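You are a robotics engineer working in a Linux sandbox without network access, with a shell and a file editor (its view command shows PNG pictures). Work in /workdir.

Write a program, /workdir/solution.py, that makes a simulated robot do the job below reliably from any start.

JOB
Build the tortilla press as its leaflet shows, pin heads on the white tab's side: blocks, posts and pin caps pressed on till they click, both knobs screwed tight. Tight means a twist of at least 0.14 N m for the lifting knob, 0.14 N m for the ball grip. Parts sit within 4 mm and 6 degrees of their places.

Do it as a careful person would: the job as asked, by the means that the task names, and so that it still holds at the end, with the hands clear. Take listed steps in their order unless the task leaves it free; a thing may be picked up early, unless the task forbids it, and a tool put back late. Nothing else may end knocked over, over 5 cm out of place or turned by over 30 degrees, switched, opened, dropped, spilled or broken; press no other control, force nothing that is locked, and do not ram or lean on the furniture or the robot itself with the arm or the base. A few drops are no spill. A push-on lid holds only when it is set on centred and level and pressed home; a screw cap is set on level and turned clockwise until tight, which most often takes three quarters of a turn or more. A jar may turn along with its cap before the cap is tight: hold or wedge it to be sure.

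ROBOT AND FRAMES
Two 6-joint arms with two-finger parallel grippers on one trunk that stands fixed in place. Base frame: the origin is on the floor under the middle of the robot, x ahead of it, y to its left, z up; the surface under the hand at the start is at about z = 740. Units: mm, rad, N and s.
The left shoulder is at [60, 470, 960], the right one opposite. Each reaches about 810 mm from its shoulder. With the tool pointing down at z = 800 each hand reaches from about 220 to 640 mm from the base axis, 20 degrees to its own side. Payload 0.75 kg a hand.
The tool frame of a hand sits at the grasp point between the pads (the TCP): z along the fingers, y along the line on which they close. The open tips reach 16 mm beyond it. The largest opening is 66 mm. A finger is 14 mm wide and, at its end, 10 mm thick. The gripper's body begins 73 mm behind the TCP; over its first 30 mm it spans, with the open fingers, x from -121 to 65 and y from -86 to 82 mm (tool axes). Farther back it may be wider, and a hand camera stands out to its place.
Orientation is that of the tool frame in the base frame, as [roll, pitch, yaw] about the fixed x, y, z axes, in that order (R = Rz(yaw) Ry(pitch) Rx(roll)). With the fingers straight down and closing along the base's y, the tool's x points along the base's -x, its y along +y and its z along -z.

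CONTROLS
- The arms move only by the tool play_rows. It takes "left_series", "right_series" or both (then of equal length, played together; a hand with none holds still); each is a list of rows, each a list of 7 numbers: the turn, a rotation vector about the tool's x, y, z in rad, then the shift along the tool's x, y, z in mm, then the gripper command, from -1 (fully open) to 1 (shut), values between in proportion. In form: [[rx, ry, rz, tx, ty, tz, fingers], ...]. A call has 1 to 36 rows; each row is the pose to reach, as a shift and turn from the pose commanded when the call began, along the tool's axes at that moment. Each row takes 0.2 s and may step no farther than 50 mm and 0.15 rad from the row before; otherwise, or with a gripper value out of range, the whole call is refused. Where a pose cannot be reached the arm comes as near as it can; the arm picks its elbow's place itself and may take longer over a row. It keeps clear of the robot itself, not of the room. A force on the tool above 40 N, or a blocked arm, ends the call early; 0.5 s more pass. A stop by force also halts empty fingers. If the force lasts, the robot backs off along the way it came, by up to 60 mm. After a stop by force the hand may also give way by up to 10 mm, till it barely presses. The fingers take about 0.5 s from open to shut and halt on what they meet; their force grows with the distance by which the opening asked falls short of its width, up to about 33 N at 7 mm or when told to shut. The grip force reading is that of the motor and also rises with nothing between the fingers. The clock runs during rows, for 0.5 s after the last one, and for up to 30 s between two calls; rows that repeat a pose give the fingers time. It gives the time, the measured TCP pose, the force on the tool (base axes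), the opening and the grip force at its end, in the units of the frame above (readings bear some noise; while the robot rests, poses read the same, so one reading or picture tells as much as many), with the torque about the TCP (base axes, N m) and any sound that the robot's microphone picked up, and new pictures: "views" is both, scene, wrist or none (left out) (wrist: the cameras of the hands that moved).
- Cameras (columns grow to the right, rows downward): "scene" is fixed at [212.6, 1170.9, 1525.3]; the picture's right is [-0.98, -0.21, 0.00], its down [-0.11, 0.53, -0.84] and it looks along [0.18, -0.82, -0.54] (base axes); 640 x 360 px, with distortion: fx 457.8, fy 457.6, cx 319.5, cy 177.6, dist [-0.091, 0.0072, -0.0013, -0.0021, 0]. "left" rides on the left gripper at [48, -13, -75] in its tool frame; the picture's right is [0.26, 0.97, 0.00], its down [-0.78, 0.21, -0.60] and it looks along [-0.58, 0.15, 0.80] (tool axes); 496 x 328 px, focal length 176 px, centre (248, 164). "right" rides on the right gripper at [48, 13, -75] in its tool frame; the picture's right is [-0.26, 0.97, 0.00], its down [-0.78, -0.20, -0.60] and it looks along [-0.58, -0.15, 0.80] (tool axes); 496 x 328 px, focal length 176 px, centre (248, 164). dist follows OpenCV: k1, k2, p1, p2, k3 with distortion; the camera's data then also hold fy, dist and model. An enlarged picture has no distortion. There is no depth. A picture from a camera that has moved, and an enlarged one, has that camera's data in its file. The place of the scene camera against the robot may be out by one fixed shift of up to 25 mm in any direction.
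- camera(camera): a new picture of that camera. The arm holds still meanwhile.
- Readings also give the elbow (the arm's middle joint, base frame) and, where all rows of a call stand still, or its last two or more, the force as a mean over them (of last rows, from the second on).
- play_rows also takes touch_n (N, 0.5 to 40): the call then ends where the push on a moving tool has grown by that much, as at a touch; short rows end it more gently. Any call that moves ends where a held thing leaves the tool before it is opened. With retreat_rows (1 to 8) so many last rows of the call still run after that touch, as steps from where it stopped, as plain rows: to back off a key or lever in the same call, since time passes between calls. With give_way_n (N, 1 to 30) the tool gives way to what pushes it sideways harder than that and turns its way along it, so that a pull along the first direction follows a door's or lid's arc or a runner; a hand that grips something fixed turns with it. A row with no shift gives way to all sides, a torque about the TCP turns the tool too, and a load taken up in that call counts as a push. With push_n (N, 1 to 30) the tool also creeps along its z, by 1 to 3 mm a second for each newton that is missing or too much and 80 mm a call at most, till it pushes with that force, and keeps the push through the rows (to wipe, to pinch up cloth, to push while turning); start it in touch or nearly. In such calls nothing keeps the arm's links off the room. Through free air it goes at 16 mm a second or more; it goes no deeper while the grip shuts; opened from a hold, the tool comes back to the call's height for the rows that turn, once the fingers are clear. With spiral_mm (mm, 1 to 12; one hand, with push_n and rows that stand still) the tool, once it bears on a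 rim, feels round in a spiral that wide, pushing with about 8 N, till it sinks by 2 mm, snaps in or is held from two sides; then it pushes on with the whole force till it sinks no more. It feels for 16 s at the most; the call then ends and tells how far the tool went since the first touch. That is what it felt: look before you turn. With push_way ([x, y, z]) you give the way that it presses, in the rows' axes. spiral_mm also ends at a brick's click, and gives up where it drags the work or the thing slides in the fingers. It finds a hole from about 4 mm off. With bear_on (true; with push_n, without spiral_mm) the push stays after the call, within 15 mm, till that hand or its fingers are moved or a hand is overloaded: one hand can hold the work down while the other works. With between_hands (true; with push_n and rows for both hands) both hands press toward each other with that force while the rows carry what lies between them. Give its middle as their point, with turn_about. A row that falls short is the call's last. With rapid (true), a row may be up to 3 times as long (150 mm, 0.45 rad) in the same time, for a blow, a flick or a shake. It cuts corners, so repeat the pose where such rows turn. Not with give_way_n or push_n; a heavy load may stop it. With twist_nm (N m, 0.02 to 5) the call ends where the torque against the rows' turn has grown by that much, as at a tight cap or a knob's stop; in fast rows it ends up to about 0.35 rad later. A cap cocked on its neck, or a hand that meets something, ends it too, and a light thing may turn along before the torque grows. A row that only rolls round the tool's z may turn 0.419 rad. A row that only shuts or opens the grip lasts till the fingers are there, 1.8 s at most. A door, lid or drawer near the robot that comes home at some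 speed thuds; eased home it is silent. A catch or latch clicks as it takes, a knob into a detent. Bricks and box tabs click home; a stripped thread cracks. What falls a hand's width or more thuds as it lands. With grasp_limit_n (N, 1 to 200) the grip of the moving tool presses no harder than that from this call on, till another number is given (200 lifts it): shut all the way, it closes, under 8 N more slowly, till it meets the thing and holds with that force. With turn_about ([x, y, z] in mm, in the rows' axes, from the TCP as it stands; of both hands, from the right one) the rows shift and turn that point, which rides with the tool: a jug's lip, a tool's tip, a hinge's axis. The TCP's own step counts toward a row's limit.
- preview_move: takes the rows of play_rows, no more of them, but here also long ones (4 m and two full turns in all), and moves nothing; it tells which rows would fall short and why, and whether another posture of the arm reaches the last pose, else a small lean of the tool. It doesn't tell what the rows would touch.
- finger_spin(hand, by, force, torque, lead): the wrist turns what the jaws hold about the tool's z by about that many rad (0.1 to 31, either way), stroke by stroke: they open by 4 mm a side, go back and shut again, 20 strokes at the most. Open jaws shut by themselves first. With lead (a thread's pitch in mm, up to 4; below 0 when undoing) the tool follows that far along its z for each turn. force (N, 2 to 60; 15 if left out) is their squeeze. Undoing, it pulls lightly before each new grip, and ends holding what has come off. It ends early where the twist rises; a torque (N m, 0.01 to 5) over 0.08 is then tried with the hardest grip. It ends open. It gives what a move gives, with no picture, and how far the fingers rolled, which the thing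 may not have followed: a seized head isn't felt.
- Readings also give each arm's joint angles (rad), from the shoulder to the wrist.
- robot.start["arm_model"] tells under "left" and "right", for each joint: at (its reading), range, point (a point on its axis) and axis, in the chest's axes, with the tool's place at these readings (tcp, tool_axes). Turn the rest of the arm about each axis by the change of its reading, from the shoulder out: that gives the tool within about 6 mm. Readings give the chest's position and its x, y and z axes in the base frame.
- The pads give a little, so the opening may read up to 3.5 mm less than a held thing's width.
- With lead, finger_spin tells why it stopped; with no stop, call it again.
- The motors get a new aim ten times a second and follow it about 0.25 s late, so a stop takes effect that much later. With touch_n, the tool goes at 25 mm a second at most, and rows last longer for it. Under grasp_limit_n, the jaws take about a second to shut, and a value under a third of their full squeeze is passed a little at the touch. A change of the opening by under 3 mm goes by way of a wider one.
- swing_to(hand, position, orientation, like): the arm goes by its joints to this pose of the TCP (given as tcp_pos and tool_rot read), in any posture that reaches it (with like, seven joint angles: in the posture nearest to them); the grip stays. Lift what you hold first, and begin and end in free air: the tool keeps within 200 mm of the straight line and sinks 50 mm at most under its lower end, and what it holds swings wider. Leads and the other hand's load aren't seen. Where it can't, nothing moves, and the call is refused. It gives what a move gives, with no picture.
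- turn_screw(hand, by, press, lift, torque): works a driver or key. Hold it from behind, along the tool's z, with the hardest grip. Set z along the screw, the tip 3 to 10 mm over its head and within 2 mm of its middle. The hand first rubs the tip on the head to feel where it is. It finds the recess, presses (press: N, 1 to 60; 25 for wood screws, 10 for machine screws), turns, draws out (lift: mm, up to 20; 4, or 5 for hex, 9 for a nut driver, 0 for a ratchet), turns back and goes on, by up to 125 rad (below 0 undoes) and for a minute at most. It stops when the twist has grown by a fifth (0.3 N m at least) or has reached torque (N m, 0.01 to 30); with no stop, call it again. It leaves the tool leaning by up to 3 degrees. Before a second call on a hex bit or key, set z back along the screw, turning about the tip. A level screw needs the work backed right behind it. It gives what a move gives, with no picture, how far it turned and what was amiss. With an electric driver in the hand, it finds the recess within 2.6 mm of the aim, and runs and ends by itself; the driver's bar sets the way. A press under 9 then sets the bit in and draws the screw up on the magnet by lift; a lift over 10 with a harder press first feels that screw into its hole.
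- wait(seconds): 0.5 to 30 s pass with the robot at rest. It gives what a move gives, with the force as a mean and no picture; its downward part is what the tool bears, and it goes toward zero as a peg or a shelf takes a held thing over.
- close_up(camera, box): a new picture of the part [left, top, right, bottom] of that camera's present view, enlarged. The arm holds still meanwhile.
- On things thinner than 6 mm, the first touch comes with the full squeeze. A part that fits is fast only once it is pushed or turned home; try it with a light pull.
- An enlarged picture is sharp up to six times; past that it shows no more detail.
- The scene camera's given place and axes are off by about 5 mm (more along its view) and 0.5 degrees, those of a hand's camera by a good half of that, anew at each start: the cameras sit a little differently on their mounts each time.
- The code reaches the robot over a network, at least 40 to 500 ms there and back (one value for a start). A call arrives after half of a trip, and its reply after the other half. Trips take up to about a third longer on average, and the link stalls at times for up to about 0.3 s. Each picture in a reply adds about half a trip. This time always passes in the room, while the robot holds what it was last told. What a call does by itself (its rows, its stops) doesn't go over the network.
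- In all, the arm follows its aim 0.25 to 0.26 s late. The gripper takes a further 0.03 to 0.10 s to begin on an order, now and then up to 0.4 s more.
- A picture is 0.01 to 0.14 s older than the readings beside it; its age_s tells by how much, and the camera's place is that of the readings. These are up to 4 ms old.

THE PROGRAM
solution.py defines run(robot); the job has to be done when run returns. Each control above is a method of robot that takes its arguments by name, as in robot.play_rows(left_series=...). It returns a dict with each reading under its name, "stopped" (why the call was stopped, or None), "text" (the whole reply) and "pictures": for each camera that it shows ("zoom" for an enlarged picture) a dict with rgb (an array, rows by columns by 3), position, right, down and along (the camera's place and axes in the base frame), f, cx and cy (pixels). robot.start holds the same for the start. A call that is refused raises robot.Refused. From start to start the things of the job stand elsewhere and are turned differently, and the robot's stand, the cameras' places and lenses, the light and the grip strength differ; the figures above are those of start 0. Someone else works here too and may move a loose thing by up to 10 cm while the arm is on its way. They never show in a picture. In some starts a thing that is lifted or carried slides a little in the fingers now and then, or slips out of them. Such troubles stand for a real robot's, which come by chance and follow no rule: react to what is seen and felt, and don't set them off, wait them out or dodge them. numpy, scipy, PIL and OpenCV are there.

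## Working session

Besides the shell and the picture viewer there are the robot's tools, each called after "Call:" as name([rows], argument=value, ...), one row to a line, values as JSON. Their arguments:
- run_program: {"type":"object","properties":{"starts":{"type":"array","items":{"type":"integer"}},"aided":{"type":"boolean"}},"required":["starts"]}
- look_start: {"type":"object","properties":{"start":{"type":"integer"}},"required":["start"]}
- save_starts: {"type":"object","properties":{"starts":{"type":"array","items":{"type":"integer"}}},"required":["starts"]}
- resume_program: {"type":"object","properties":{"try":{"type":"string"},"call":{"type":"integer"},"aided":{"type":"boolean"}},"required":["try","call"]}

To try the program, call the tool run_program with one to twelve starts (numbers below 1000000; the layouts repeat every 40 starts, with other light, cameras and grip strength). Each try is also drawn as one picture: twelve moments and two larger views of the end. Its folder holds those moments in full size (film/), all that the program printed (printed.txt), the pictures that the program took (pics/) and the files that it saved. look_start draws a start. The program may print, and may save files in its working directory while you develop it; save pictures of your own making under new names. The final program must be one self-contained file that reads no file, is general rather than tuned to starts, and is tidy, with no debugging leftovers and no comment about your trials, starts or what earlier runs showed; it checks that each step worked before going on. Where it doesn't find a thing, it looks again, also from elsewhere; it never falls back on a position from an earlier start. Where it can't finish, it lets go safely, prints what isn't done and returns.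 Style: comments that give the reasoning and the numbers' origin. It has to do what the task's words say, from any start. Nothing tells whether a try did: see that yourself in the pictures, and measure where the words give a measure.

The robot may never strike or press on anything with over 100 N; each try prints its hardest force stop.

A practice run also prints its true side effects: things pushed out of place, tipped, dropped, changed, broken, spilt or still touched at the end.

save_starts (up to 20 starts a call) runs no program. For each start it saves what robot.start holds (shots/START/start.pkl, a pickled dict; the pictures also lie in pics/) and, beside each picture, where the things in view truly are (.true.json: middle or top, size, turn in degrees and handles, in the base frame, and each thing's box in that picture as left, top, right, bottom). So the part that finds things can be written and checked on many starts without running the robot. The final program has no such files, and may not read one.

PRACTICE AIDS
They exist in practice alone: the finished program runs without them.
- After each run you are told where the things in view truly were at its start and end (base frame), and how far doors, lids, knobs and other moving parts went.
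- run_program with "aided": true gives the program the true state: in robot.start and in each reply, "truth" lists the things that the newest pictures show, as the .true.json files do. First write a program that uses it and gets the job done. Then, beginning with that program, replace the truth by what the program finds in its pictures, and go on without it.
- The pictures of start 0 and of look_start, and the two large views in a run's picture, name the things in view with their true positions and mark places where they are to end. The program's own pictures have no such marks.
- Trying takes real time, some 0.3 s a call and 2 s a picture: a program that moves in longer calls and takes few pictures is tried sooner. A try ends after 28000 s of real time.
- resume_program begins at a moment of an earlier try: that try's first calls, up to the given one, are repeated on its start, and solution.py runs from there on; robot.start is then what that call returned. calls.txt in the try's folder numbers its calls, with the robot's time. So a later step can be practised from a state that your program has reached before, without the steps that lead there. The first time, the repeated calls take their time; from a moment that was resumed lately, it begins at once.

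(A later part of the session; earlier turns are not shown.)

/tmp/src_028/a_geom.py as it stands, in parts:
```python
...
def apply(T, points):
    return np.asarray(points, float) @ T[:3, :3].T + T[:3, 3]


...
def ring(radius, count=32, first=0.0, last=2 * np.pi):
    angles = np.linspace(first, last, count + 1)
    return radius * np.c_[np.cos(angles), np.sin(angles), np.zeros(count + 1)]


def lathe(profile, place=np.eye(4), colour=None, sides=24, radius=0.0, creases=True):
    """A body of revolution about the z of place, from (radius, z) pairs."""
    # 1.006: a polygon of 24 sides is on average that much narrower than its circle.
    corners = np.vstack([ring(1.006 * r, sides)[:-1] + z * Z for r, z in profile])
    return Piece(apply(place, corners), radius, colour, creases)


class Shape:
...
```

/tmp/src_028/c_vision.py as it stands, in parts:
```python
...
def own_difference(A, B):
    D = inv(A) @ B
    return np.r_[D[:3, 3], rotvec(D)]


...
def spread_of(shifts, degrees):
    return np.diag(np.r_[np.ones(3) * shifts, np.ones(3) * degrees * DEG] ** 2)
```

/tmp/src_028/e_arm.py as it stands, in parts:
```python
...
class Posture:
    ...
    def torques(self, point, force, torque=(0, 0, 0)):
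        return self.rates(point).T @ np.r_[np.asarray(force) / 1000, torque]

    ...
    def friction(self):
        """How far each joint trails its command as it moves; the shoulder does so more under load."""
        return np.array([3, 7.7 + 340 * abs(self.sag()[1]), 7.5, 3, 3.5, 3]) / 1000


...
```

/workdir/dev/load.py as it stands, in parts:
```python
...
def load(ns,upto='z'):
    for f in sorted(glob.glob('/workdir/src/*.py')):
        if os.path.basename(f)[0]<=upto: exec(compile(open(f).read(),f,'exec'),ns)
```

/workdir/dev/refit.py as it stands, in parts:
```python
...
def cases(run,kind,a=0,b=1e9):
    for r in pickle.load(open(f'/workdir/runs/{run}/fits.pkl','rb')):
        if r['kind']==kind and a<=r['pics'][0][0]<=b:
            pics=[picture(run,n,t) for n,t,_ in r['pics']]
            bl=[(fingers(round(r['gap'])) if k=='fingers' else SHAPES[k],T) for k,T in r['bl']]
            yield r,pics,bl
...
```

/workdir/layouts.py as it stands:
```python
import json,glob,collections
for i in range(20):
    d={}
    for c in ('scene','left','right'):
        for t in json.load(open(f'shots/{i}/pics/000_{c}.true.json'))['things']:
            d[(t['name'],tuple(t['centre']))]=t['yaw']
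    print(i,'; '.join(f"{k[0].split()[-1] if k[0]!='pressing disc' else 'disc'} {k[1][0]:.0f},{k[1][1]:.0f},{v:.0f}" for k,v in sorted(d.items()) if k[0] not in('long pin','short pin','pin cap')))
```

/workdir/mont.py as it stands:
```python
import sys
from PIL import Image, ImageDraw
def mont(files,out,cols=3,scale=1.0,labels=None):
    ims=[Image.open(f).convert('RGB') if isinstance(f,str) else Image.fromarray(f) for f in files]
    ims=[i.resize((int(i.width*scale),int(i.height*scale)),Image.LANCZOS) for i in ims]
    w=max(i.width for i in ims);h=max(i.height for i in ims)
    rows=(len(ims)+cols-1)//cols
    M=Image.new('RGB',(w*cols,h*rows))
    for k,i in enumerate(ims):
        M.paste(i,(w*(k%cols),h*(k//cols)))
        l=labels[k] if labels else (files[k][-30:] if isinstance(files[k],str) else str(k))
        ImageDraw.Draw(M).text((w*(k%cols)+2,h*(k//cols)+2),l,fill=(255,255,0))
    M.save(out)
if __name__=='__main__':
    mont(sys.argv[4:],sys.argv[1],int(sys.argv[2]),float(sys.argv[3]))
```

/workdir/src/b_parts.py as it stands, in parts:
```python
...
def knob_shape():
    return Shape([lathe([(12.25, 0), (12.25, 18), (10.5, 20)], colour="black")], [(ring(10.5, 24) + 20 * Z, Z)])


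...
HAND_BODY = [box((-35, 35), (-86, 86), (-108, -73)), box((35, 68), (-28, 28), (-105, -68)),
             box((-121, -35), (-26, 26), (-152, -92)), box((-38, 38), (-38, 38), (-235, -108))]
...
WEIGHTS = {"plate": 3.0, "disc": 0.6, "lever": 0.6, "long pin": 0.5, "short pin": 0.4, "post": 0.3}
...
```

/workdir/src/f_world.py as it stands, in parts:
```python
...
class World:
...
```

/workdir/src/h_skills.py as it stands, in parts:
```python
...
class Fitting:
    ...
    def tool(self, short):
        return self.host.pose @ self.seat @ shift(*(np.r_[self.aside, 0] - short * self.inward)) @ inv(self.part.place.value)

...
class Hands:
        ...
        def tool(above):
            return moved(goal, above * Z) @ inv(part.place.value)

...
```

```bash
cd /workdir; for s in 3 5; do echo == $s; awk '/step screw the lift/{f=1} f' runs/029_start$s/trace.txt | grep -v "stops so far: 1, the hardest at 52 N$" | grep -v "fingers left\|fingers right"| cut -c1-150 | tail -75; done; grep -n "52 N" runs/029_start3/trace.txt | head -1
```

```text
== 3
 449  704.4  roll q6 1.11 cmd 1.108 twist 0.04 gap 24.4 z 809.6 F [ 1.38 -2.17  1.22]
 450  707.9     truth knob [358.0, 61.0, 795.0] -16.0 0 [785.0, 805.0]
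 450  707.9  roll q6 -1.076 cmd -1.092 twist 0.07 gap 24.1 z 810.0 F [-2.8  3.7  1. ]
 451  709.4  roll q6 -1.088 cmd -1.092 twist -0.01 gap 32.3 z 809.8 F [ 1.93 -2.3   0.3 ]
 452  711.3  roll q6 1.105 cmd 1.108 twist -0.01 gap 32.3 z 810.2 F [ 2.5 -3.3  1.2]
 453  713.6  roll q6 1.108 cmd 1.108 twist 0.01 gap 24.0 z 809.3 F [0.25 0.02 0.09]
 454  716.7     truth knob [358.0, 62.0, 796.0] -140.0 1 [785.0, 806.0]
 454  716.7  roll q6 -1.077 cmd -1.092 twist 0.09 gap 23.9 z 809.4 F [-4.9  7.7  0.2]
 455  718.0  roll q6 -1.083 cmd -1.092 twist -0.0 gap 32.4 z 809.5 F [-1.82  2.82  0.19]
 456  719.9  roll q6 1.101 cmd 1.108 twist 0.03 gap 32.4 z 809.6 F [-2.5  2.   0.2]
 457  722.2  roll q6 1.105 cmd 1.108 twist -0.02 gap 24.4 z 809.2 F [-1.25  1.44  0.12]
 458  726.2     truth knob [359.0, 61.0, 794.0] 96.0 0 [784.0, 804.0]
 458  726.2  roll q6 -1.081 cmd -1.092 twist 0.04 gap 24.4 z 809.3 F [0.7 1.2 0. ]
 459  727.7  roll q6 -1.091 cmd -1.092 twist 0.02 gap 32.4 z 809.5 F [-1.33  2.08 -0.37]
 460  729.6  roll q6 1.103 cmd 1.108 twist -0.0 gap 32.4 z 809.4 F [ 1.7 -2.6  0.2]
 461  731.9  roll q6 1.107 cmd 1.108 twist -0.01 gap 24.4 z 808.9 F [ 0.31 -0.4   0.47]
 462  735.7     truth plate [413.0, 117.0, 783.0] -91.0 0 [764.0, 803.0]
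 462  735.7     truth long pin [412.0, 193.0, 772.0] 88.0 90 [762.0, 783.0]
 462  735.7     truth knob [360.0, 62.0, 794.0] -28.0 0 [784.0, 804.0]
 462  735.7    > play_rows {'twist_nm': 0.1} stops so far: 1, the hardest at 52 N | stopped in row 8 (left hand): the torque grew by the amount asked;
 462  735.7  roll q6 -1.049 cmd -1.049 twist -0.07 gap 24.4 z 809.0 F [ 1.9 -2.6 -0.2]
 463  737.0  roll q6 -1.045 cmd -1.049 twist -0.03 gap 32.8 z 809.3 F [-2.08  2.87  1.05]
 464  739.4  roll q6 1.104 cmd 1.108 twist -0.05 gap 32.5 z 809.2 F [ 3.  -5.2 -1.1]
 465  741.8  roll q6 1.109 cmd 1.108 twist -0.04 gap 24.7 z 809.7 F [-0.48  0.55 -0.5 ]
 466  745.3  roll q6 -1.073 cmd -1.092 twist 0.09 gap 24.7 z 810.3 F [-2.3  6.4  0.5]
 467  746.6  roll q6 -1.085 cmd -1.092 twist -0.01 gap 32.4 z 810.5 F [ 1.37 -1.3  -1.05]
 468  748.6  roll q6 1.113 cmd 1.108 twist -0.01 gap 32.4 z 810.6 F [ 0.2  0.5 -1.9]
 469  751.0  roll q6 1.112 cmd 1.108 twist 0.03 gap 23.9 z 810.4 F [ 4.73 -6.19 -0.32]
 470  754.5     truth knob [358.0, 61.0, 793.0] 82.0 0 [783.0, 803.0]
 470  754.5  roll q6 -1.076 cmd -1.092 twist 0.08 gap 23.9 z 810.8 F [ 3.5 -5.   0.4]
 471  756.0  roll q6 -1.079 cmd -1.092 twist 0.03 gap 31.9 z 810.9 F [ 2.11 -2.91 -1.4 ]
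 472  757.9  roll q6 1.109 cmd 1.108 twist 0.02 gap 31.9 z 811.3 F [ 3.3 -4.1 -0.6]
 473  760.2  roll q6 1.114 cmd 1.108 twist -0.0 gap 23.7 z 811.4 F [ 1.73 -2.66 -0.27]
 474  763.7  roll q6 -1.076 cmd -1.092 twist 0.06 gap 23.7 z 811.3 F [-0.2  0.  -0.1]
 475  765.2  roll q6 -1.08 cmd -1.092 twist 0.01 gap 31.9 z 811.5 F [-1.56  2.56 -1.59]
 476  767.1  roll q6 1.112 cmd 1.108 twist 0.02 gap 31.9 z 811.7 F [ 0.   0.8 -1.2]
 477  769.4  roll q6 1.116 cmd 1.108 twist 0.01 gap 24.3 z 811.7 F [-1.74  2.62 -0.17]
 478  773.3     truth knob [358.0, 61.0, 792.0] -167.0 0 [782.0, 802.0]
 478  773.3  roll q6 -1.072 cmd -1.092 twist 0.08 gap 24.1 z 812.1 F [ 3.4 -4.7  1.6]
 479  774.6     truth plate [414.0, 116.0, 783.0] -90.0 0 [764.0, 802.0]
 479  774.6     truth knob [362.0, 60.0, 793.0] -166.0 0 [783.0, 803.0]
 479  774.6  roll q6 -1.076 cmd -1.092 twist 0.05 gap 32.1 z 811.8 F [ 4.98 -6.87 -0.57]
 480  776.5     truth knob [361.0, 60.0, 793.0] -166.0 0 [783.0, 803.0]
 480  776.5  roll q6 1.105 cmd 1.108 twist 0.06 gap 31.9 z 811.8 F [-0.7  0.6 -0.3]
 481  779.0     truth knob [361.0, 61.0, 793.0] -166.0 0 [783.0, 803.0]
 481  779.0  roll q6 1.113 cmd 1.108 twist 0.03 gap 24.3 z 811.9 F [ 1.61 -2.63 -0.22]
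 482  782.5     truth knob [360.0, 60.0, 792.0] 70.0 0 [782.0, 802.0]
 482  782.5  roll q6 -1.077 cmd -1.092 twist -0.01 gap 24.1 z 812.3 F [ 1.1 -0.7 -0.1]
 483  783.8  roll q6 -1.083 cmd -1.092 twist 0.02 gap 32.0 z 812.4 F [-1.24  2.08 -1.05]
 484  785.7  roll q6 1.107 cmd 1.108 twist 0.01 gap 32.0 z 812.6 F [ 1.4 -1.1 -0.1]
 485  788.0     truth knob [360.0, 61.0, 792.0] 70.0 0 [782.0, 802.0]
 485  788.0  roll q6 1.114 cmd 1.108 twist 0.04 gap 24.2 z 812.5 F [ 1.72 -2.57  0.01]
 486  790.0    > play_rows {'twist_nm': 0.1} stops so far: 1, the hardest at 52 N | stopped in row 4 (left hand): the torque grew by the amount asked;
 486  790.0  roll q6 0.297 cmd 0.297 twist -0.1 gap 24.0 z 812.2 F [ 1.8 -2.7  0.6]
 487  791.3  roll q6 0.311 cmd 0.297 twist 0.02 gap 32.6 z 812.5 F [ 0.21 -0.7   0.11]
 488  792.8  roll q6 1.117 cmd 1.108 twist 0.02 gap 32.6 z 812.8 F [-3.7  5.6 -0.6]
 489  794.7  roll q6 1.122 cmd 1.108 twist 0.04 gap 23.4 z 812.9 F [-1.66  2.75 -0.28]
 490  795.8  roll q6 1.093 cmd 1.048 twist 0.24 gap 23.4 z 812.9 F [-2.   2.8  0. ]
 491  796.9  roll q6 1.072 cmd 1.028 twist 0.25 gap 23.4 z 812.9 F [-2.5  1.5  0.8]
 492  798.1  roll q6 1.056 cmd 1.008 twist 0.29 gap 23.4 z 812.9 F [-2.4  2.4 -0.1]
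 494  801.7 glide left [355.8  60.9 863. ]z[-0.03  0.04 -1.  ] True left [-1.   1.5 -6. ] F [-0.1 -1.3 -4.7] 
 495  801.7 fit plate FAIL sup 0.48 sur 2.3 n 311 d [-0.9  0.1 -1.7] [-0.5  0.1  0.8] sd [0.14 0.11 0.18] [0.1 0.2 0.1]
 496  801.7 fit plate FAIL sup 0.32 sur 2.1 n 281 d [-1.7 -2.5  0.5] [-0.1  0.3  5.3] sd [0.17 0.13 0.24] [0.2 0.2 0.1]
 497  801.7 fit plate FAIL sup 0.36 sur 1.6 n 230 d [-1.6 -2.6  0.5] [-0.2  0.3  5.3] sd [0.21 0.16 0.29] [0.2 0.2 0.2]
 497  801.7 Traceback (most recent call last):
  File "solution.py", line 12, in run
    try: log('#### step',name); f(*a); log('clicked',w.link.clicked); snap(min(w.arms,key=lambda x:x.pose[2,3]),'end')
                                ~^^^^
  File "/workdir/src/k_job.py", line 173, in knob
    hands.see_work(arm, host, touched=True)
    ~~~~~~~~~~~~~~^^^^^^^^^^^^^^^^^^^^^^^^^
  File "/workdir/src/h_skills.py", line 134, in see_work
    raise Trouble(f"the {host.kind} is not where it was", lost=host.root)
prog.Trouble: the plate is not where it was

== 5
 403  607.2  roll q6 -1.117 cmd -1.125 twist 0.08 gap 23.9 z 807.5 F [-3.9  5.2 -0.4]
 404  608.5     truth knob [350.0, 73.0, 793.0] 86.0 0 [783.0, 803.0]
 404  608.5  roll q6 -1.125 cmd -1.125 twist 0.01 gap 33.0 z 807.3 F [-0.86  1.33  0.65]
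 405  610.4     truth post [380.0, 24.0, 797.0] 88.0 5 [763.0, 831.0]
 405  610.4  roll q6 0.969 cmd 0.975 twist -0.03 gap 32.7 z 807.4 F [ 2.8 -1.7  0.6]
 406  612.5  roll q6 0.975 cmd 0.975 twist 0.0 gap 24.1 z 807.3 F [ 0.06 -0.05  0.76]
 407  616.5  roll q6 -1.119 cmd -1.125 twist 0.03 gap 24.0 z 807.4 F [ 1.7 -2.   0.6]
 408  618.0  roll q6 -1.123 cmd -1.125 twist 0.03 gap 31.8 z 807.3 F [ 0.11  0.02 -0.13]
 409  619.8     truth post [380.0, 24.0, 797.0] 88.0 6 [763.0, 831.0]
 409  619.8  roll q6 0.971 cmd 0.975 twist -0.04 gap 31.8 z 807.4 F [-2.7  3.8  0.1]
 410  621.9     truth post [380.0, 25.0, 797.0] 88.0 5 [762.0, 831.0]
 410  621.9  roll q6 0.973 cmd 0.975 twist 0.03 gap 24.5 z 807.2 F [-0.21  0.54 -0.01]
 411  624.7     truth knob [350.0, 72.0, 793.0] -154.0 0 [783.0, 803.0]
 411  624.7  roll q6 -1.115 cmd -1.125 twist 0.05 gap 24.5 z 806.6 F [ 3.1 -3.3  0.4]
 412  626.1  roll q6 -1.124 cmd -1.125 twist 0.05 gap 32.6 z 806.6 F [-0.22  0.27 -0.25]
 413  628.1     truth post [380.0, 24.0, 797.0] 88.0 5 [763.0, 831.0]
 413  628.1  roll q6 0.967 cmd 0.975 twist 0.0 gap 32.6 z 807.0 F [-1.   1.1  1.1]
 414  630.4  roll q6 0.972 cmd 0.975 twist -0.0 gap 23.7 z 807.1 F [-1.83  1.95  0.12]
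 415  633.9  roll q6 -1.113 cmd -1.125 twist 0.12 gap 23.7 z 807.0 F [-1.3  0.8  0. ]
 416  635.4     truth knob [350.0, 72.0, 792.0] 86.0 0 [782.0, 802.0]
 416  635.4  roll q6 -1.119 cmd -1.125 twist 0.01 gap 32.8 z 807.0 F [ 0.71 -0.82  0.51]
 417  637.2     truth post [380.0, 24.0, 797.0] 88.0 6 [763.0, 831.0]
 417  637.2  roll q6 0.97 cmd 0.975 twist -0.02 gap 32.8 z 807.1 F [-4.2  4.   0.2]
 418  639.5     truth knob [350.0, 73.0, 792.0] 86.0 0 [782.0, 802.0]
 418  639.5  roll q6 0.973 cmd 0.975 twist -0.01 gap 24.1 z 807.2 F [-2.79  3.27  0.07]
 419  643.2     truth knob [349.0, 73.0, 793.0] -32.0 0 [782.0, 803.0]
 419  643.2  roll q6 -1.103 cmd -1.125 twist 0.15 gap 23.9 z 807.1 F [-3.2  1.8 -0.5]
 420  644.7     truth post [378.0, 22.0, 796.0] 87.0 1 [763.0, 829.0]
 420  644.7     truth knob [349.0, 73.0, 792.0] -32.0 0 [782.0, 802.0]
 420  644.7  roll q6 -1.117 cmd -1.125 twist -0.01 gap 32.4 z 807.1 F [-0.67  0.71  0.59]
 421  646.6  roll q6 0.97 cmd 0.975 twist -0.01 gap 32.4 z 807.2 F [-1.7  2.4 -0.6]
 422  648.5  roll q6 0.974 cmd 0.975 twist -0.04 gap 24.0 z 807.2 F [ 2.18 -2.33 -0.01]
 423  649.6     truth post [379.0, 24.0, 796.0] 87.0 3 [763.0, 830.0]
 423  649.6  roll q6 0.941 cmd 0.915 twist 0.2 gap 24.0 z 807.2 F [-0.3  0.9 -0.2]
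 424  650.7  roll q6 0.92 cmd 0.895 twist 0.21 gap 24.0 z 807.2 F [-0.7 -0.5  0.3]
 425  651.8     truth post [378.0, 23.0, 796.0] 87.0 2 [763.0, 829.0]
 425  651.8  roll q6 0.903 cmd 0.875 twist 0.18 gap 24.0 z 807.2 F [-0.7 -0.1  0.2]
 426  652.9     truth post [378.0, 23.0, 796.0] 87.0 0 [763.0, 829.0]
 426  652.9  roll q6 0.874 cmd 0.855 twist 0.22 gap 24.1 z 807.2 F [ 1.3 -2.7  0.8]
 427  654.0  roll q6 0.858 cmd 0.835 twist 0.23 gap 24.1 z 807.2 F [-0.6 -0.5  1.3]
 428  655.1  roll q6 0.842 cmd 0.815 twist 0.19 gap 24.1 z 807.2 F [-2.9  3.5  0.2]
 429  656.2  roll q6 0.819 cmd 0.795 twist 0.22 gap 24.1 z 807.2 F [-1.4  2.2  0.5]
 430  657.3     truth plate [400.0, 129.0, 783.0] -90.0 0 [764.0, 802.0]
 430  657.3  roll q6 0.799 cmd 0.775 twist 0.22 gap 24.1 z 807.1 F [-3.7  3.8 -0.1]
 431  658.4     truth long pin [398.0, 205.0, 772.0] 89.0 90 [762.0, 783.0]
 431  658.4  roll q6 0.78 cmd 0.755 twist 0.26 gap 24.1 z 807.1 F [ 2.6 -2.9  2.3]
 432  659.5  roll q6 0.76 cmd 0.735 twist 0.2 gap 24.0 z 807.1 F [-0.6  0.  -0.6]
 433  660.6     truth knob [348.0, 73.0, 792.0] -38.0 0 [782.0, 802.0]
 433  660.6  roll q6 0.733 cmd 0.715 twist 0.16 gap 24.0 z 807.1 F [-0.7  0.2 -0.2]
 434  661.6  roll q6 0.716 cmd 0.695 twist 0.22 gap 24.0 z 807.1 F [-1.2  0.4  0.5]
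 435  662.7  roll q6 0.693 cmd 0.675 twist 0.22 gap 24.0 z 807.1 F [-0.2  0.1  0.2]
 436  663.8  roll q6 0.675 cmd 0.655 twist 0.15 gap 23.9 z 807.1 F [-0.5 -0.1 -0.2]
 437  665.0  roll q6 0.656 cmd 0.635 twist 0.13 gap 23.9 z 807.0 F [-3.2  3.2 -0.3]
 438  666.1     truth knob [347.0, 73.0, 792.0] -39.0 0 [782.0, 802.0]
 438  666.1  roll q6 0.631 cmd 0.615 twist 0.15 gap 23.8 z 807.1 F [-0.5  0.8  0.4]
 439  667.2  roll q6 0.612 cmd 0.595 twist 0.2 gap 23.8 z 806.8 F [ 4.2 -6.2  2.7]
 440  668.3     truth plate [399.0, 129.0, 783.0] -91.0 0 [764.0, 802.0]
 440  668.3     truth knob [346.0, 73.0, 792.0] -39.0 0 [782.0, 802.0]
 440  668.3  roll q6 0.598 cmd 0.575 twist 0.24 gap 23.8 z 807.0 F [-4.   5.1 -0.1]
 441  669.4  roll q6 0.582 cmd 0.555 twist 0.28 gap 23.7 z 807.0 F [ 1.  -3.  -0.1]
 443  673.2 glide left [349.6  72.9 857. ]z[-0.05  0.04 -1.  ] True left [ 0.6  1.1 -0.6] F [-0.5  0.6 -5. ] 
 444  673.2 fit plate FAIL sup 0.46 sur 1.9 n 400 d [ 2.4 -0.2 -1.2] [-0.3 -0.2 -1.1] sd [0.07 0.08 0.13] [0.1 0.1 0.1]
 445  673.2 fit plate FAIL sup 0.46 sur 1.7 n 381 d [ 2.2 -0.1 -1.3] [-0.3 -0.2 -1. ] sd [0.08 0.09 0.14] [0.1 0.1 0.1]
 446  673.2 fit plate FAIL sup 0.46 sur 1.5 n 309 d [ 2.1 -0.1 -1.3] [-0.1 -0.2 -1. ] sd [0.11 0.11 0.18] [0.2 0.2 0.1]
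 446  673.2 Traceback (most recent call last):
  File "solution.py", line 12, in run
    try: log('#### step',name); f(*a); log('clicked',w.link.clicked); snap(min(w.arms,key=lambda x:x.pose[2,3]),'end')
                                ~^^^^
  File "/workdir/src/k_job.py", line 173, in knob
    hands.see_work(arm, host, touched=True)
    ~~~~~~~~~~~~~~^^^^^^^^^^^^^^^^^^^^^^^^^
  File "/workdir/src/h_skills.py", line 134, in see_work
    raise Trouble(f"the {host.kind} is not where it was", lost=host.root)
prog.Trouble: the plate is not where it was

389: 385  575.9    > play_rows {} stops so far: 1, the hardest at 52 N | stopped in row 4 (left hand): the force on the tool passed its limit at 52 N (the readings are from after the stop); the commanded pose is now the measured one
```

```bash
cd /workdir; cat dev/refit.py; ls runs/029_start7/pics | sed -n '/34[0-9]\|36[0-9]/p'; python3 - <<'E'
import cv2,numpy as np,glob
ims=[]
for r,n in (('029_start7',349),('029_start7',368),('029_start3',369),('029_start5',311),('029_start7',376),('029_start3',374)):
    f=glob.glob(f'runs/{r}/ov/{n:04d}_knob.jpg')[0]; im=cv2.imread(f); 
    g=sorted(glob.glob(f'runs/{r}/pics/{n:03d}_*.png')); 
    raw=cv2.imread(g[0]) if g else im
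    raw=(255*(raw/255.)**0.55).astype(np.uint8)
    ims.append(raw)
cv2.imwrite('/tmp/m.png',np.vstack([np.hstack(ims[:3]),np.hstack(ims[3:])]))
E
```

```text
"""refit.py run kind [first last]: fits again with the present code, and draws v/m.png"""
import sys,json; sys.path.insert(0,'/workdir/dev')
from harness import *
from prog import *
sys.path.insert(0,'/workdir'); from mont import mont
from PIL import Image
def picture(run,n,tint):
    fs=sorted(glob.glob(f'/workdir/runs/{run}/pics/*_zoom.json'),key=lambda f:int(f.split('/')[-1].split('_')[0]))
    calls=[int(l.split()[0].rstrip(':.')) for l in open(f'/workdir/runs/{run}/calls.txt') if 'close_up' in l]
    calls=calls[-len(fs):]; f=fs[calls.index(n)]
    d=json.load(open(f)); d['rgb']=np.array(Image.open(f[:-4]+'png').convert('RGB')); return Picture(d,tint)
def cases(run,kind,a=0,b=1e9):
    for r in pickle.load(open(f'/workdir/runs/{run}/fits.pkl','rb')):
        if r['kind']==kind and a<=r['pics'][0][0]<=b:
            pics=[picture(run,n,t) for n,t,_ in r['pics']]
            bl=[(fingers(round(r['gap'])) if k=='fingers' else SHAPES[k],T) for k,T in r['bl']]
            yield r,pics,bl
if __name__=='__main__':
    ims=[];lab=[]
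    for r,pics,bl in cases(sys.argv[1],sys.argv[2],*map(int,sys.argv[3:5])):
        f=Fit(pics,SHAPES[r['kind']],r['guess'],r['spread'],bl); d=own_difference(r['guess'],f.pose)
        print(r['pics'][0][0],f'sup {f.support:.2f} (was {r["support"]:.2f}) sur {f.surprise:.1f}',d[:3].round(1),(d[3:]/DEG).round(1))
        ims.append(overlay(pics[0],SHAPES[r['kind']],[r['guess'],f.pose],bl)); lab.append(str(r['pics'][0][0]))
    mont(ims[:9],'/workdir/v/m.png',min(3,len(ims)),1.0,lab)
340_zoom.json
340_zoom.png
342_zoom.json
342_zoom.png
349_zoom.json
349_zoom.png
360_zoom.json
360_zoom.png
362_zoom.json
362_zoom.png
364_zoom.json
364_zoom.png
366_zoom.json
366_zoom.png
368_zoom.json
368_zoom.png
```

View /tmp/m.png

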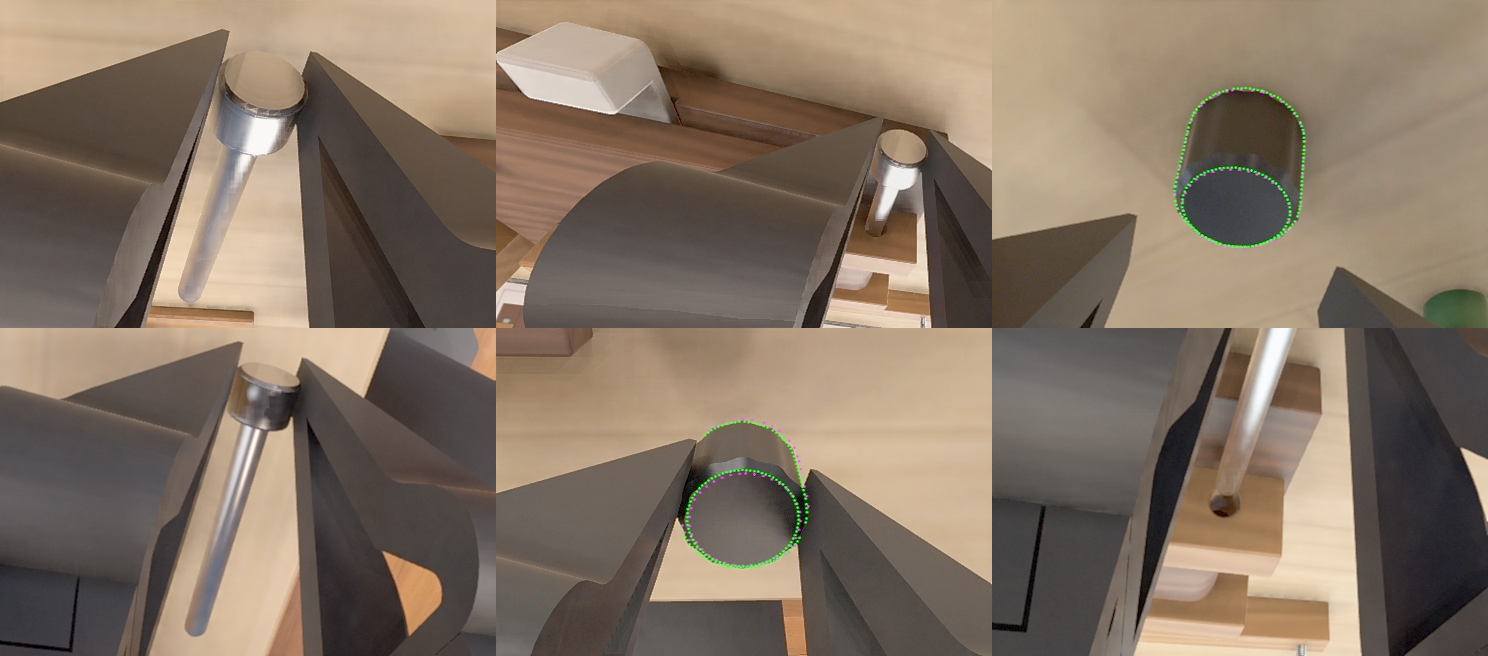

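```bash
cd /workdir/dev; cat > an30.py <<'E'
from refit import *
ims=[]
for run,ns in (('029_start7',(349,368,376)),('029_start3',(369,374)),('029_start5',(311,))):
    for r,pics,bl in cases(run,'knob'):
        if r['pics'][0][0] in ns:
            ims.append((255*(pics[0].rgb/255.)**0.5).astype(np.uint8))
ims=[cv2.resize(i[30:300,100:400],None,fx=1.6,fy=1.6,interpolation=cv2.INTER_CUBIC) for i in ims]
cv2.imwrite('/tmp/m.png',np.vstack([np.hstack(ims[:3]),np.hstack(ims[3:])])[...,::-1])
E
python3 an30.py
```

```text
(no output)
```

View /tmp/m.png

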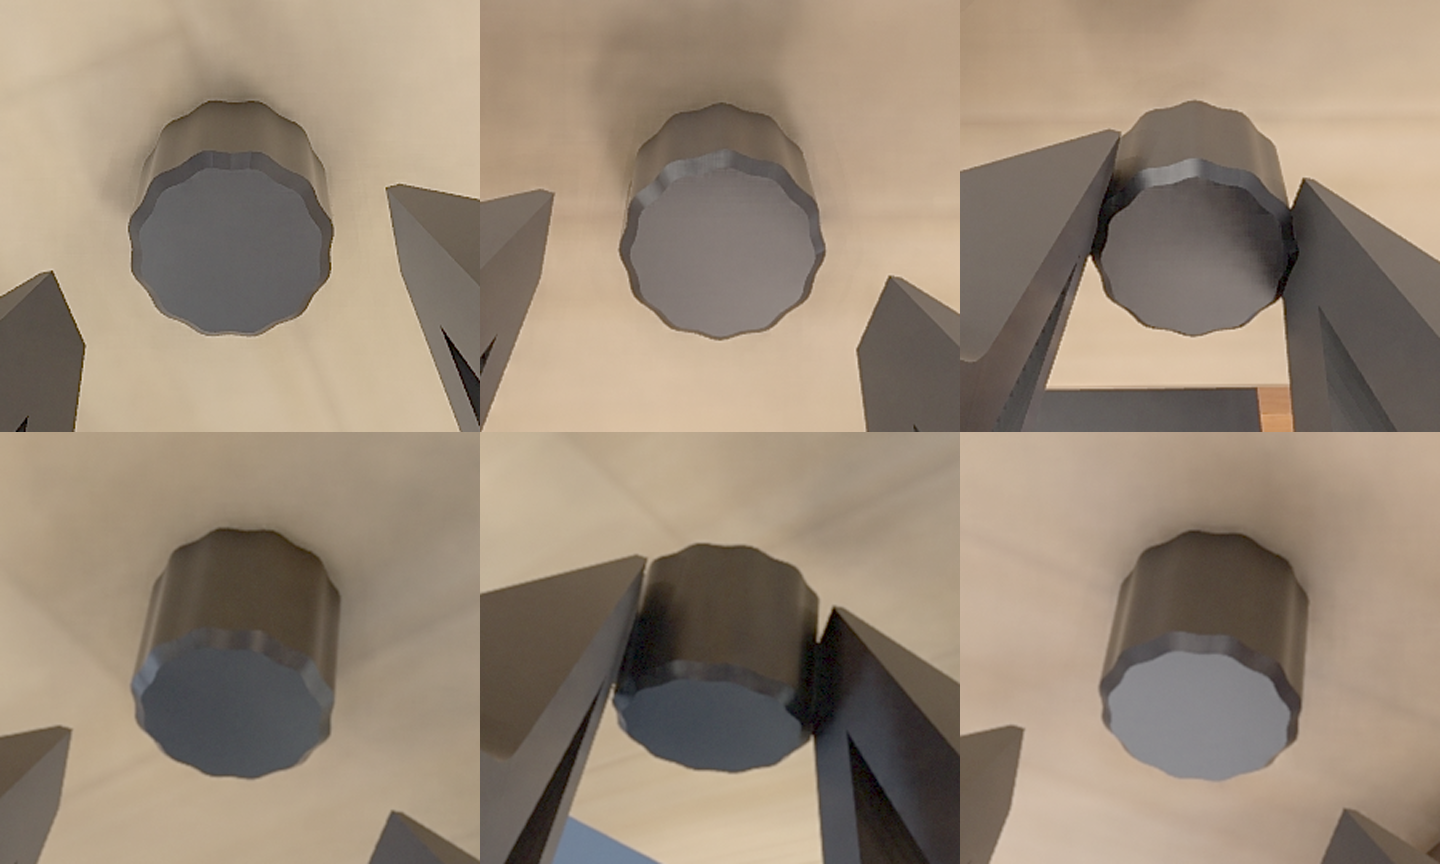

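```bash
cd /workdir/dev; cat > an31.py <<'E'
from refit import *
data=[c for run in ('029_start7','029_start3','029_start5') for c in list(cases(run,'knob'))[:9]]
def mk(R,r,h): return Shape([lathe([(R, 0), (R, 20-h), (r, 20)], colour="black")], [(ring(r, 24) + 20 * Z, Z)])
for R,r,h in ((12.25,10.5,2),(12.25,11,1.3),(12.25,11.2,1.3),(12.4,11.1,1.3),(12.4,11.3,1.3),(12.5,11.2,1.3),(12.5,11.4,1.5),(12.5,11.0,1.5)):
    s=mk(R,r,h); out=[]
    for rr,pics,bl in data:
        sp=rr['spread']+spread_of([1,1,3],0.01)
        f=Fit(pics,s,rr['pose'],sp,bl); d=own_difference(rr['pose'],f.pose); out.append([f.support,*d[:3],rr['pose'][2,3]])
    o=np.array(out); near=o[:,4]<100
    print(R,r,h,'near',o[near,:4].mean(0).round(2),'far',o[~near,:4].mean(0).round(2),near.sum())
E
python3 an31.py
```

```text
12.25 10.5 2 near [nan nan nan nan] far [ 0.66 -0.18 -0.05 -0.29] 0
12.25 11 1.3 near [nan nan nan nan] far [ 0.7   0.14 -0.17 -1.74] 0
12.25 11.2 1.3 near [nan nan nan nan] far [ 0.71  0.21 -0.18 -2.03] 0
12.4 11.1 1.3 near [nan nan nan nan] far [ 0.69  0.5  -0.3  -2.08] 0
12.4 11.3 1.3 near [nan nan nan nan] far [ 0.68  0.54 -0.33 -2.21] 0
12.5 11.2 1.3 near [nan nan nan nan] far [ 0.69  0.72 -0.38 -2.72] 0
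12.5 11.4 1.5 near [nan nan nan nan] far [ 0.68  0.71 -0.37 -2.47] 0
12.5 11.0 1.5 near [nan nan nan nan] far [ 0.68  0.62 -0.34 -2.24] 0/workdir/dev/an31.py:10: RuntimeWarning: Mean of empty slice.
  print(R,r,h,'near',o[near,:4].mean(0).round(2),'far',o[~near,:4].mean(0).round(2),near.sum())
numpy/_core/_methods.py:136: RuntimeWarning: invalid value encountered in divide
  ret = um.true_divide(
```

```bash
cd /workdir; sed -i 's/lathe(\[(12.25, 0), (12.25, 18), (10.5, 20)\], colour="black")\], \[(ring(10.5, 24)/lathe([(12.35, 0), (12.35, 18.7), (11.15, 20)], colour="black")], [(ring(11.2, 24)/' src/b_parts.py; grep -n "12.35" src/b_parts.py; awk '$1>=374 && $1<=385' runs/029_start3/trace.txt | cut -c1-200 | head -20; cd dev; cat > an32.py <<'E'
from harness import *
from prog import *
import pickle
for run,n in (('029_start3',384),('029_start1',None)):
    mv=pickle.load(open(f'/workdir/runs/{run}/moves.pkl','rb'))
    st=pickle.load(open(f'/workdir/runs/{run}/survey.pkl','rb'))['start']
    class R: start=st
    w=World(R)
    if n is None: n=[m['n'] for m in mv if not m['ok']][0]
    m=[m for m in mv if m['n']==n][0]; arm=w.arms[m['side']=='right']
    T=Posture(arm,m['q']).tool; print(run,n,m['side'],m['F']); print(T.round(2))
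    for p in HAND_BODY:
        c=apply(T,p.corners); print(c[np.argsort(c[:,2])[:2]].round(0).tolist())
# needed lead in close_in
import glob
allv=[]
for f in glob.glob('/workdir/runs/029_start*/moves.pkl'):
    for m in pickle.load(open(f,'rb')):
        if m['by']=='close_in':
            arm=w.arms[m['side']=='right']; p=Posture(arm,m['q']); d=m['cmd'][-1]-m['q']-p.sag()
            if m['load']: d-=GIVE*p.torques(p.tool[:3,3],WEIGHTS.get(m['load'],0)*Z)
            e=np.abs(d)-p.friction(); allv.append(e)
            if e.max()>0.02: print(f[14:25],m['n'],(e*1000).round(0),m['F'])
print((np.percentile(allv,[50,90,99],axis=0)*1000).round(1),len(allv))
E
python3 an32.py | head -70
```

```text
86:    return Shape([lathe([(12.35, 0), (12.35, 18.7), (11.15, 20)], colour="black")], [(ring(11.2, 24) + 20 * Z, Z)])
 374  549.3 fit knob ok sup 0.80 sur 2.0 n 142 d [ 2.3 -0.1 -0.4] [-0.1 -1.7  0. ] sd [0.34 0.16 0.22] [0.6 0.6 0.8]
 374  549.3 set_down  left [370. 260. 740.]z[0. 0. 1.]
 374  549.3  travel  left [364.3 254.3 786.7]z[ 0.26  0.26 -0.93]
 376  555.5  fit knob ok sup 0.75 sur 0.4 n 145 d [ 0.1  0.  -0.1] [ 0.1 -0.4  0.1] sd [0.31 0.14 0.2 ] [0.5 0.6 0.8]
 378  560.7     truth post [386.0, 10.0, 795.0] 87.0 0 [762.0, 827.0]
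 382  570.0     truth plate [411.0, 116.0, 783.0] -93.0 0 [764.0, 802.0]
 384  574.6  close_in left [364.3 254.4 769.8]z[ 0.26  0.26 -0.93] True 3.1/4.2/0.5 3.7/3.7/0.6 3.9/3.9/0.5 3.4/3.8/0.6 3.1/3.7/0.9 3.1/3.6/0.6 3.1/3.7/0.6 3.2/3.4/0.7 [-1.8  2.7 -3.4] trim [ -5.  21.
 385  575.9    > play_rows {} stops so far: 1, the hardest at 52 N | stopped in row 4 (left hand): the force on the tool passed its limit at 52 N (the readings are from after the stop); the commanded 
 385  575.9  glide left [364.3 254.4 760.8]z[ 0.26  0.26 -0.93] False left [ -1.8   2.9 -13.2] F [-2.3  1.7  6. ] 
 385  575.9  let_go  left room=12
029_start3 384 left [-9.2  3.7 34.3]
[[ -0.68  -0.67   0.3  364.  ]
 [ -0.64   0.74   0.21 240.  ]
 [ -0.36  -0.05  -0.93 772.5 ]
 [  0.     0.     0.     1.  ]]
[[261.0, 267.0, 824.0], [376.0, 139.0, 832.0]]
[[279.0, 203.0, 810.0], [316.0, 162.0, 813.0]]
[[343.0, 263.0, 870.0], [378.0, 224.0, 872.0]]
[[280.0, 222.0, 858.0], [331.0, 165.0, 861.0]]
029_start1 138 right [0.1 2.7 0.5]
[[  0.18  -0.98  -0.07 295.4 ]
 [ -0.8   -0.19   0.56 -41.6 ]
 [ -0.57  -0.04  -0.82 784.4 ]
 [  0.     0.     0.     1.  ]]
[[223.0, -127.0, 821.0], [391.0, -95.0, 828.0]]
[[285.0, -140.0, 801.0], [340.0, -129.0, 803.0]]
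[[270.0, -70.0, 879.0], [321.0, -60.0, 881.0]]
[[273.0, -140.0, 850.0], [347.0, -126.0, 853.0]]
029_start3/ 382 [ 6. 21.  8.  2.  3.  7.] [-6.9  1.  30. ]
029_start3/ 383 [ 5. 24. 10. -2.  4.  4.] [-6.4  2.1 26.5]
029_start3/ 384 [ 8. 25. 11.  6.  4. 12.] [-9.2  3.7 34.3]
029_start1/ 135 [21. 30. -1.  1. 12.  0.] [-9.5 -4.7 25.2]
029_start1/ 136 [25. 40. -4.  7.  7. -3.] [-10.3  -6.3  29.3]
029_start1/ 137 [29. 47. -3. 13.  6. -1.] [-12.9  -6.9  33.4]
029_start1/ 138 [27. 58. -6. 21. 15.  6.] [0.1 2.7 0.5]
[[ 0.5 -1.3 -2.4 -0.4 -0.5 -0.1]
 [ 5.   5.7  4.1  3.3  5.   4.1]
 [14.9 27.5 12.7  7.6 12.7  7.3]] 358
```

```bash
cd /workdir; python3 layouts.py | sed -n '1,8p' | cut -c1-330; grep "truth" runs/029_start3/trace.txt | awk '$1>=330 && $1<=392' | cut -c1-120; python3 mont.py /tmp/m.png 3 0.9 runs/029_start3/ov/0374_knob.jpg runs/029_start3/ov/0376_knob.jpg runs/029_start3/ov/0388_knob.jpg runs/029_start3/film/*0[89]*.png runs/029_start3/ov/036[45]_end.jpg; ls runs/029_start3/film
```

```text
0 grip 429,-183,23; block 449,-32,87; block 651,-144,-23; post 306,-100,25; post 401,-62,-91; knob 358,-156,95; rest 529,-99,-90; base 390,134,-94; lever 555,131,-101; disc 525,363,-85; plate 347,360,88
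1 grip 532,-211,-7; block 383,-176,-19; block 669,-144,-136; post 320,-92,16; post 411,-67,36; knob 387,-126,28; rest 525,-110,-90; base 401,105,-91; lever 541,111,-104; disc 520,375,-91; plate 347,388,-86; leaflet 776,173,-87
2 grip 436,-188,-103; block 283,18,103; block 404,-83,118; post 371,-185,-57; post 523,32,-58; knob 343,-65,166; rest 525,-110,-90; base 405,98,-91; lever 636,-66,90; disc 548,320,11; plate 356,393,-83
3 grip 380,-95,43; block 363,-193,71; block 419,-209,-41; post 295,-44,59; post 642,-175,6; knob 300,-112,-52; rest 537,-112,-82; base 406,100,-91; lever 547,164,-87; disc 599,410,-109; plate 360,367,-80
4 grip 361,-193,118; block 300,-56,-57; block 371,-109,-17; post 601,-198,90; post 619,-29,-113; knob 292,2,50; rest 492,-102,-96; base 428,129,93; lever 573,167,-89; disc 561,402,178; plate 363,374,-80
5 grip 372,-186,115; block 295,-54,-64; block 307,-125,-58; post 283,46,-73; post 608,9,29; knob 356,-51,37; rest 561,-129,-77; base 395,115,-90; lever 570,146,63; disc 547,371,-89; plate 366,378,-82
6 grip 320,-209,-160; block 322,-62,84; block 409,-208,-168; post 564,73,-85; post 636,-173,65; knob 394,-107,31; rest 494,-111,-92; base 378,107,-90; lever 520,104,-89; disc 553,392,-89; plate 349,334,-84; leaflet 751,120,-88
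7 grip 492,-212,75; block 289,-20,-88; block 348,-51,-12; post 396,-166,73; post 616,-126,54; knob 361,-113,84; rest 525,-110,-90; base 418,113,-92; lever 556,181,-90; disc 673,372,87; plate 410,391,-89
 341  496.3     truth plate [407.0, 115.0, 783.0] -92.0 0 [764.0, 802.0]
 351  507.0      truth plate [408.0, 115.0, 783.0] -91.0 0 [764.0, 802.0]
 351  507.0      truth long pin [388.0, 192.0, 772.0] 89.0 90 [762.0, 783.0]
 360  526.3     truth long pin [407.0, 192.0, 772.0] 89.0 90 [762.0, 783.0]
 362  530.6     truth base [409.0, 101.0, 756.0] -93.0 0 [740.0, 772.0]
 362  530.6     truth disc [394.0, 101.0, 770.0] -93.0 0 [759.0, 781.0]
 362  530.6     truth plate [410.0, 116.0, 783.0] -93.0 0 [764.0, 802.0]
 362  530.6     truth long pin [413.0, 193.0, 772.0] 87.0 90 [762.0, 783.0]
 362  530.6     truth block [444.0, 191.0, 775.0] 87.0 0 [762.0, 788.0]
 362  530.6     truth block [384.0, 194.0, 775.0] -93.0 0 [762.0, 788.0]
 362  530.6     truth post [385.0, 10.0, 795.0] 87.0 0 [762.0, 827.0]
 372  547.4     truth knob [300.0, -113.0, 750.0] -52.0 0 [740.0, 761.0]
 378  560.7     truth post [386.0, 10.0, 795.0] 87.0 0 [762.0, 827.0]
 382  570.0     truth plate [411.0, 116.0, 783.0] -93.0 0 [764.0, 802.0]
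 386  577.2      truth knob [374.0, 255.0, 750.0] 47.0 0 [740.0, 760.0]
00_0s.png
01_36s.png
02_63s.png
03_98s.png
04_145s.png
05_184s.png
06_260s.png
07_325s.png
08_452s.png
09_630s.png
10_702s.png
11_804s.png
```

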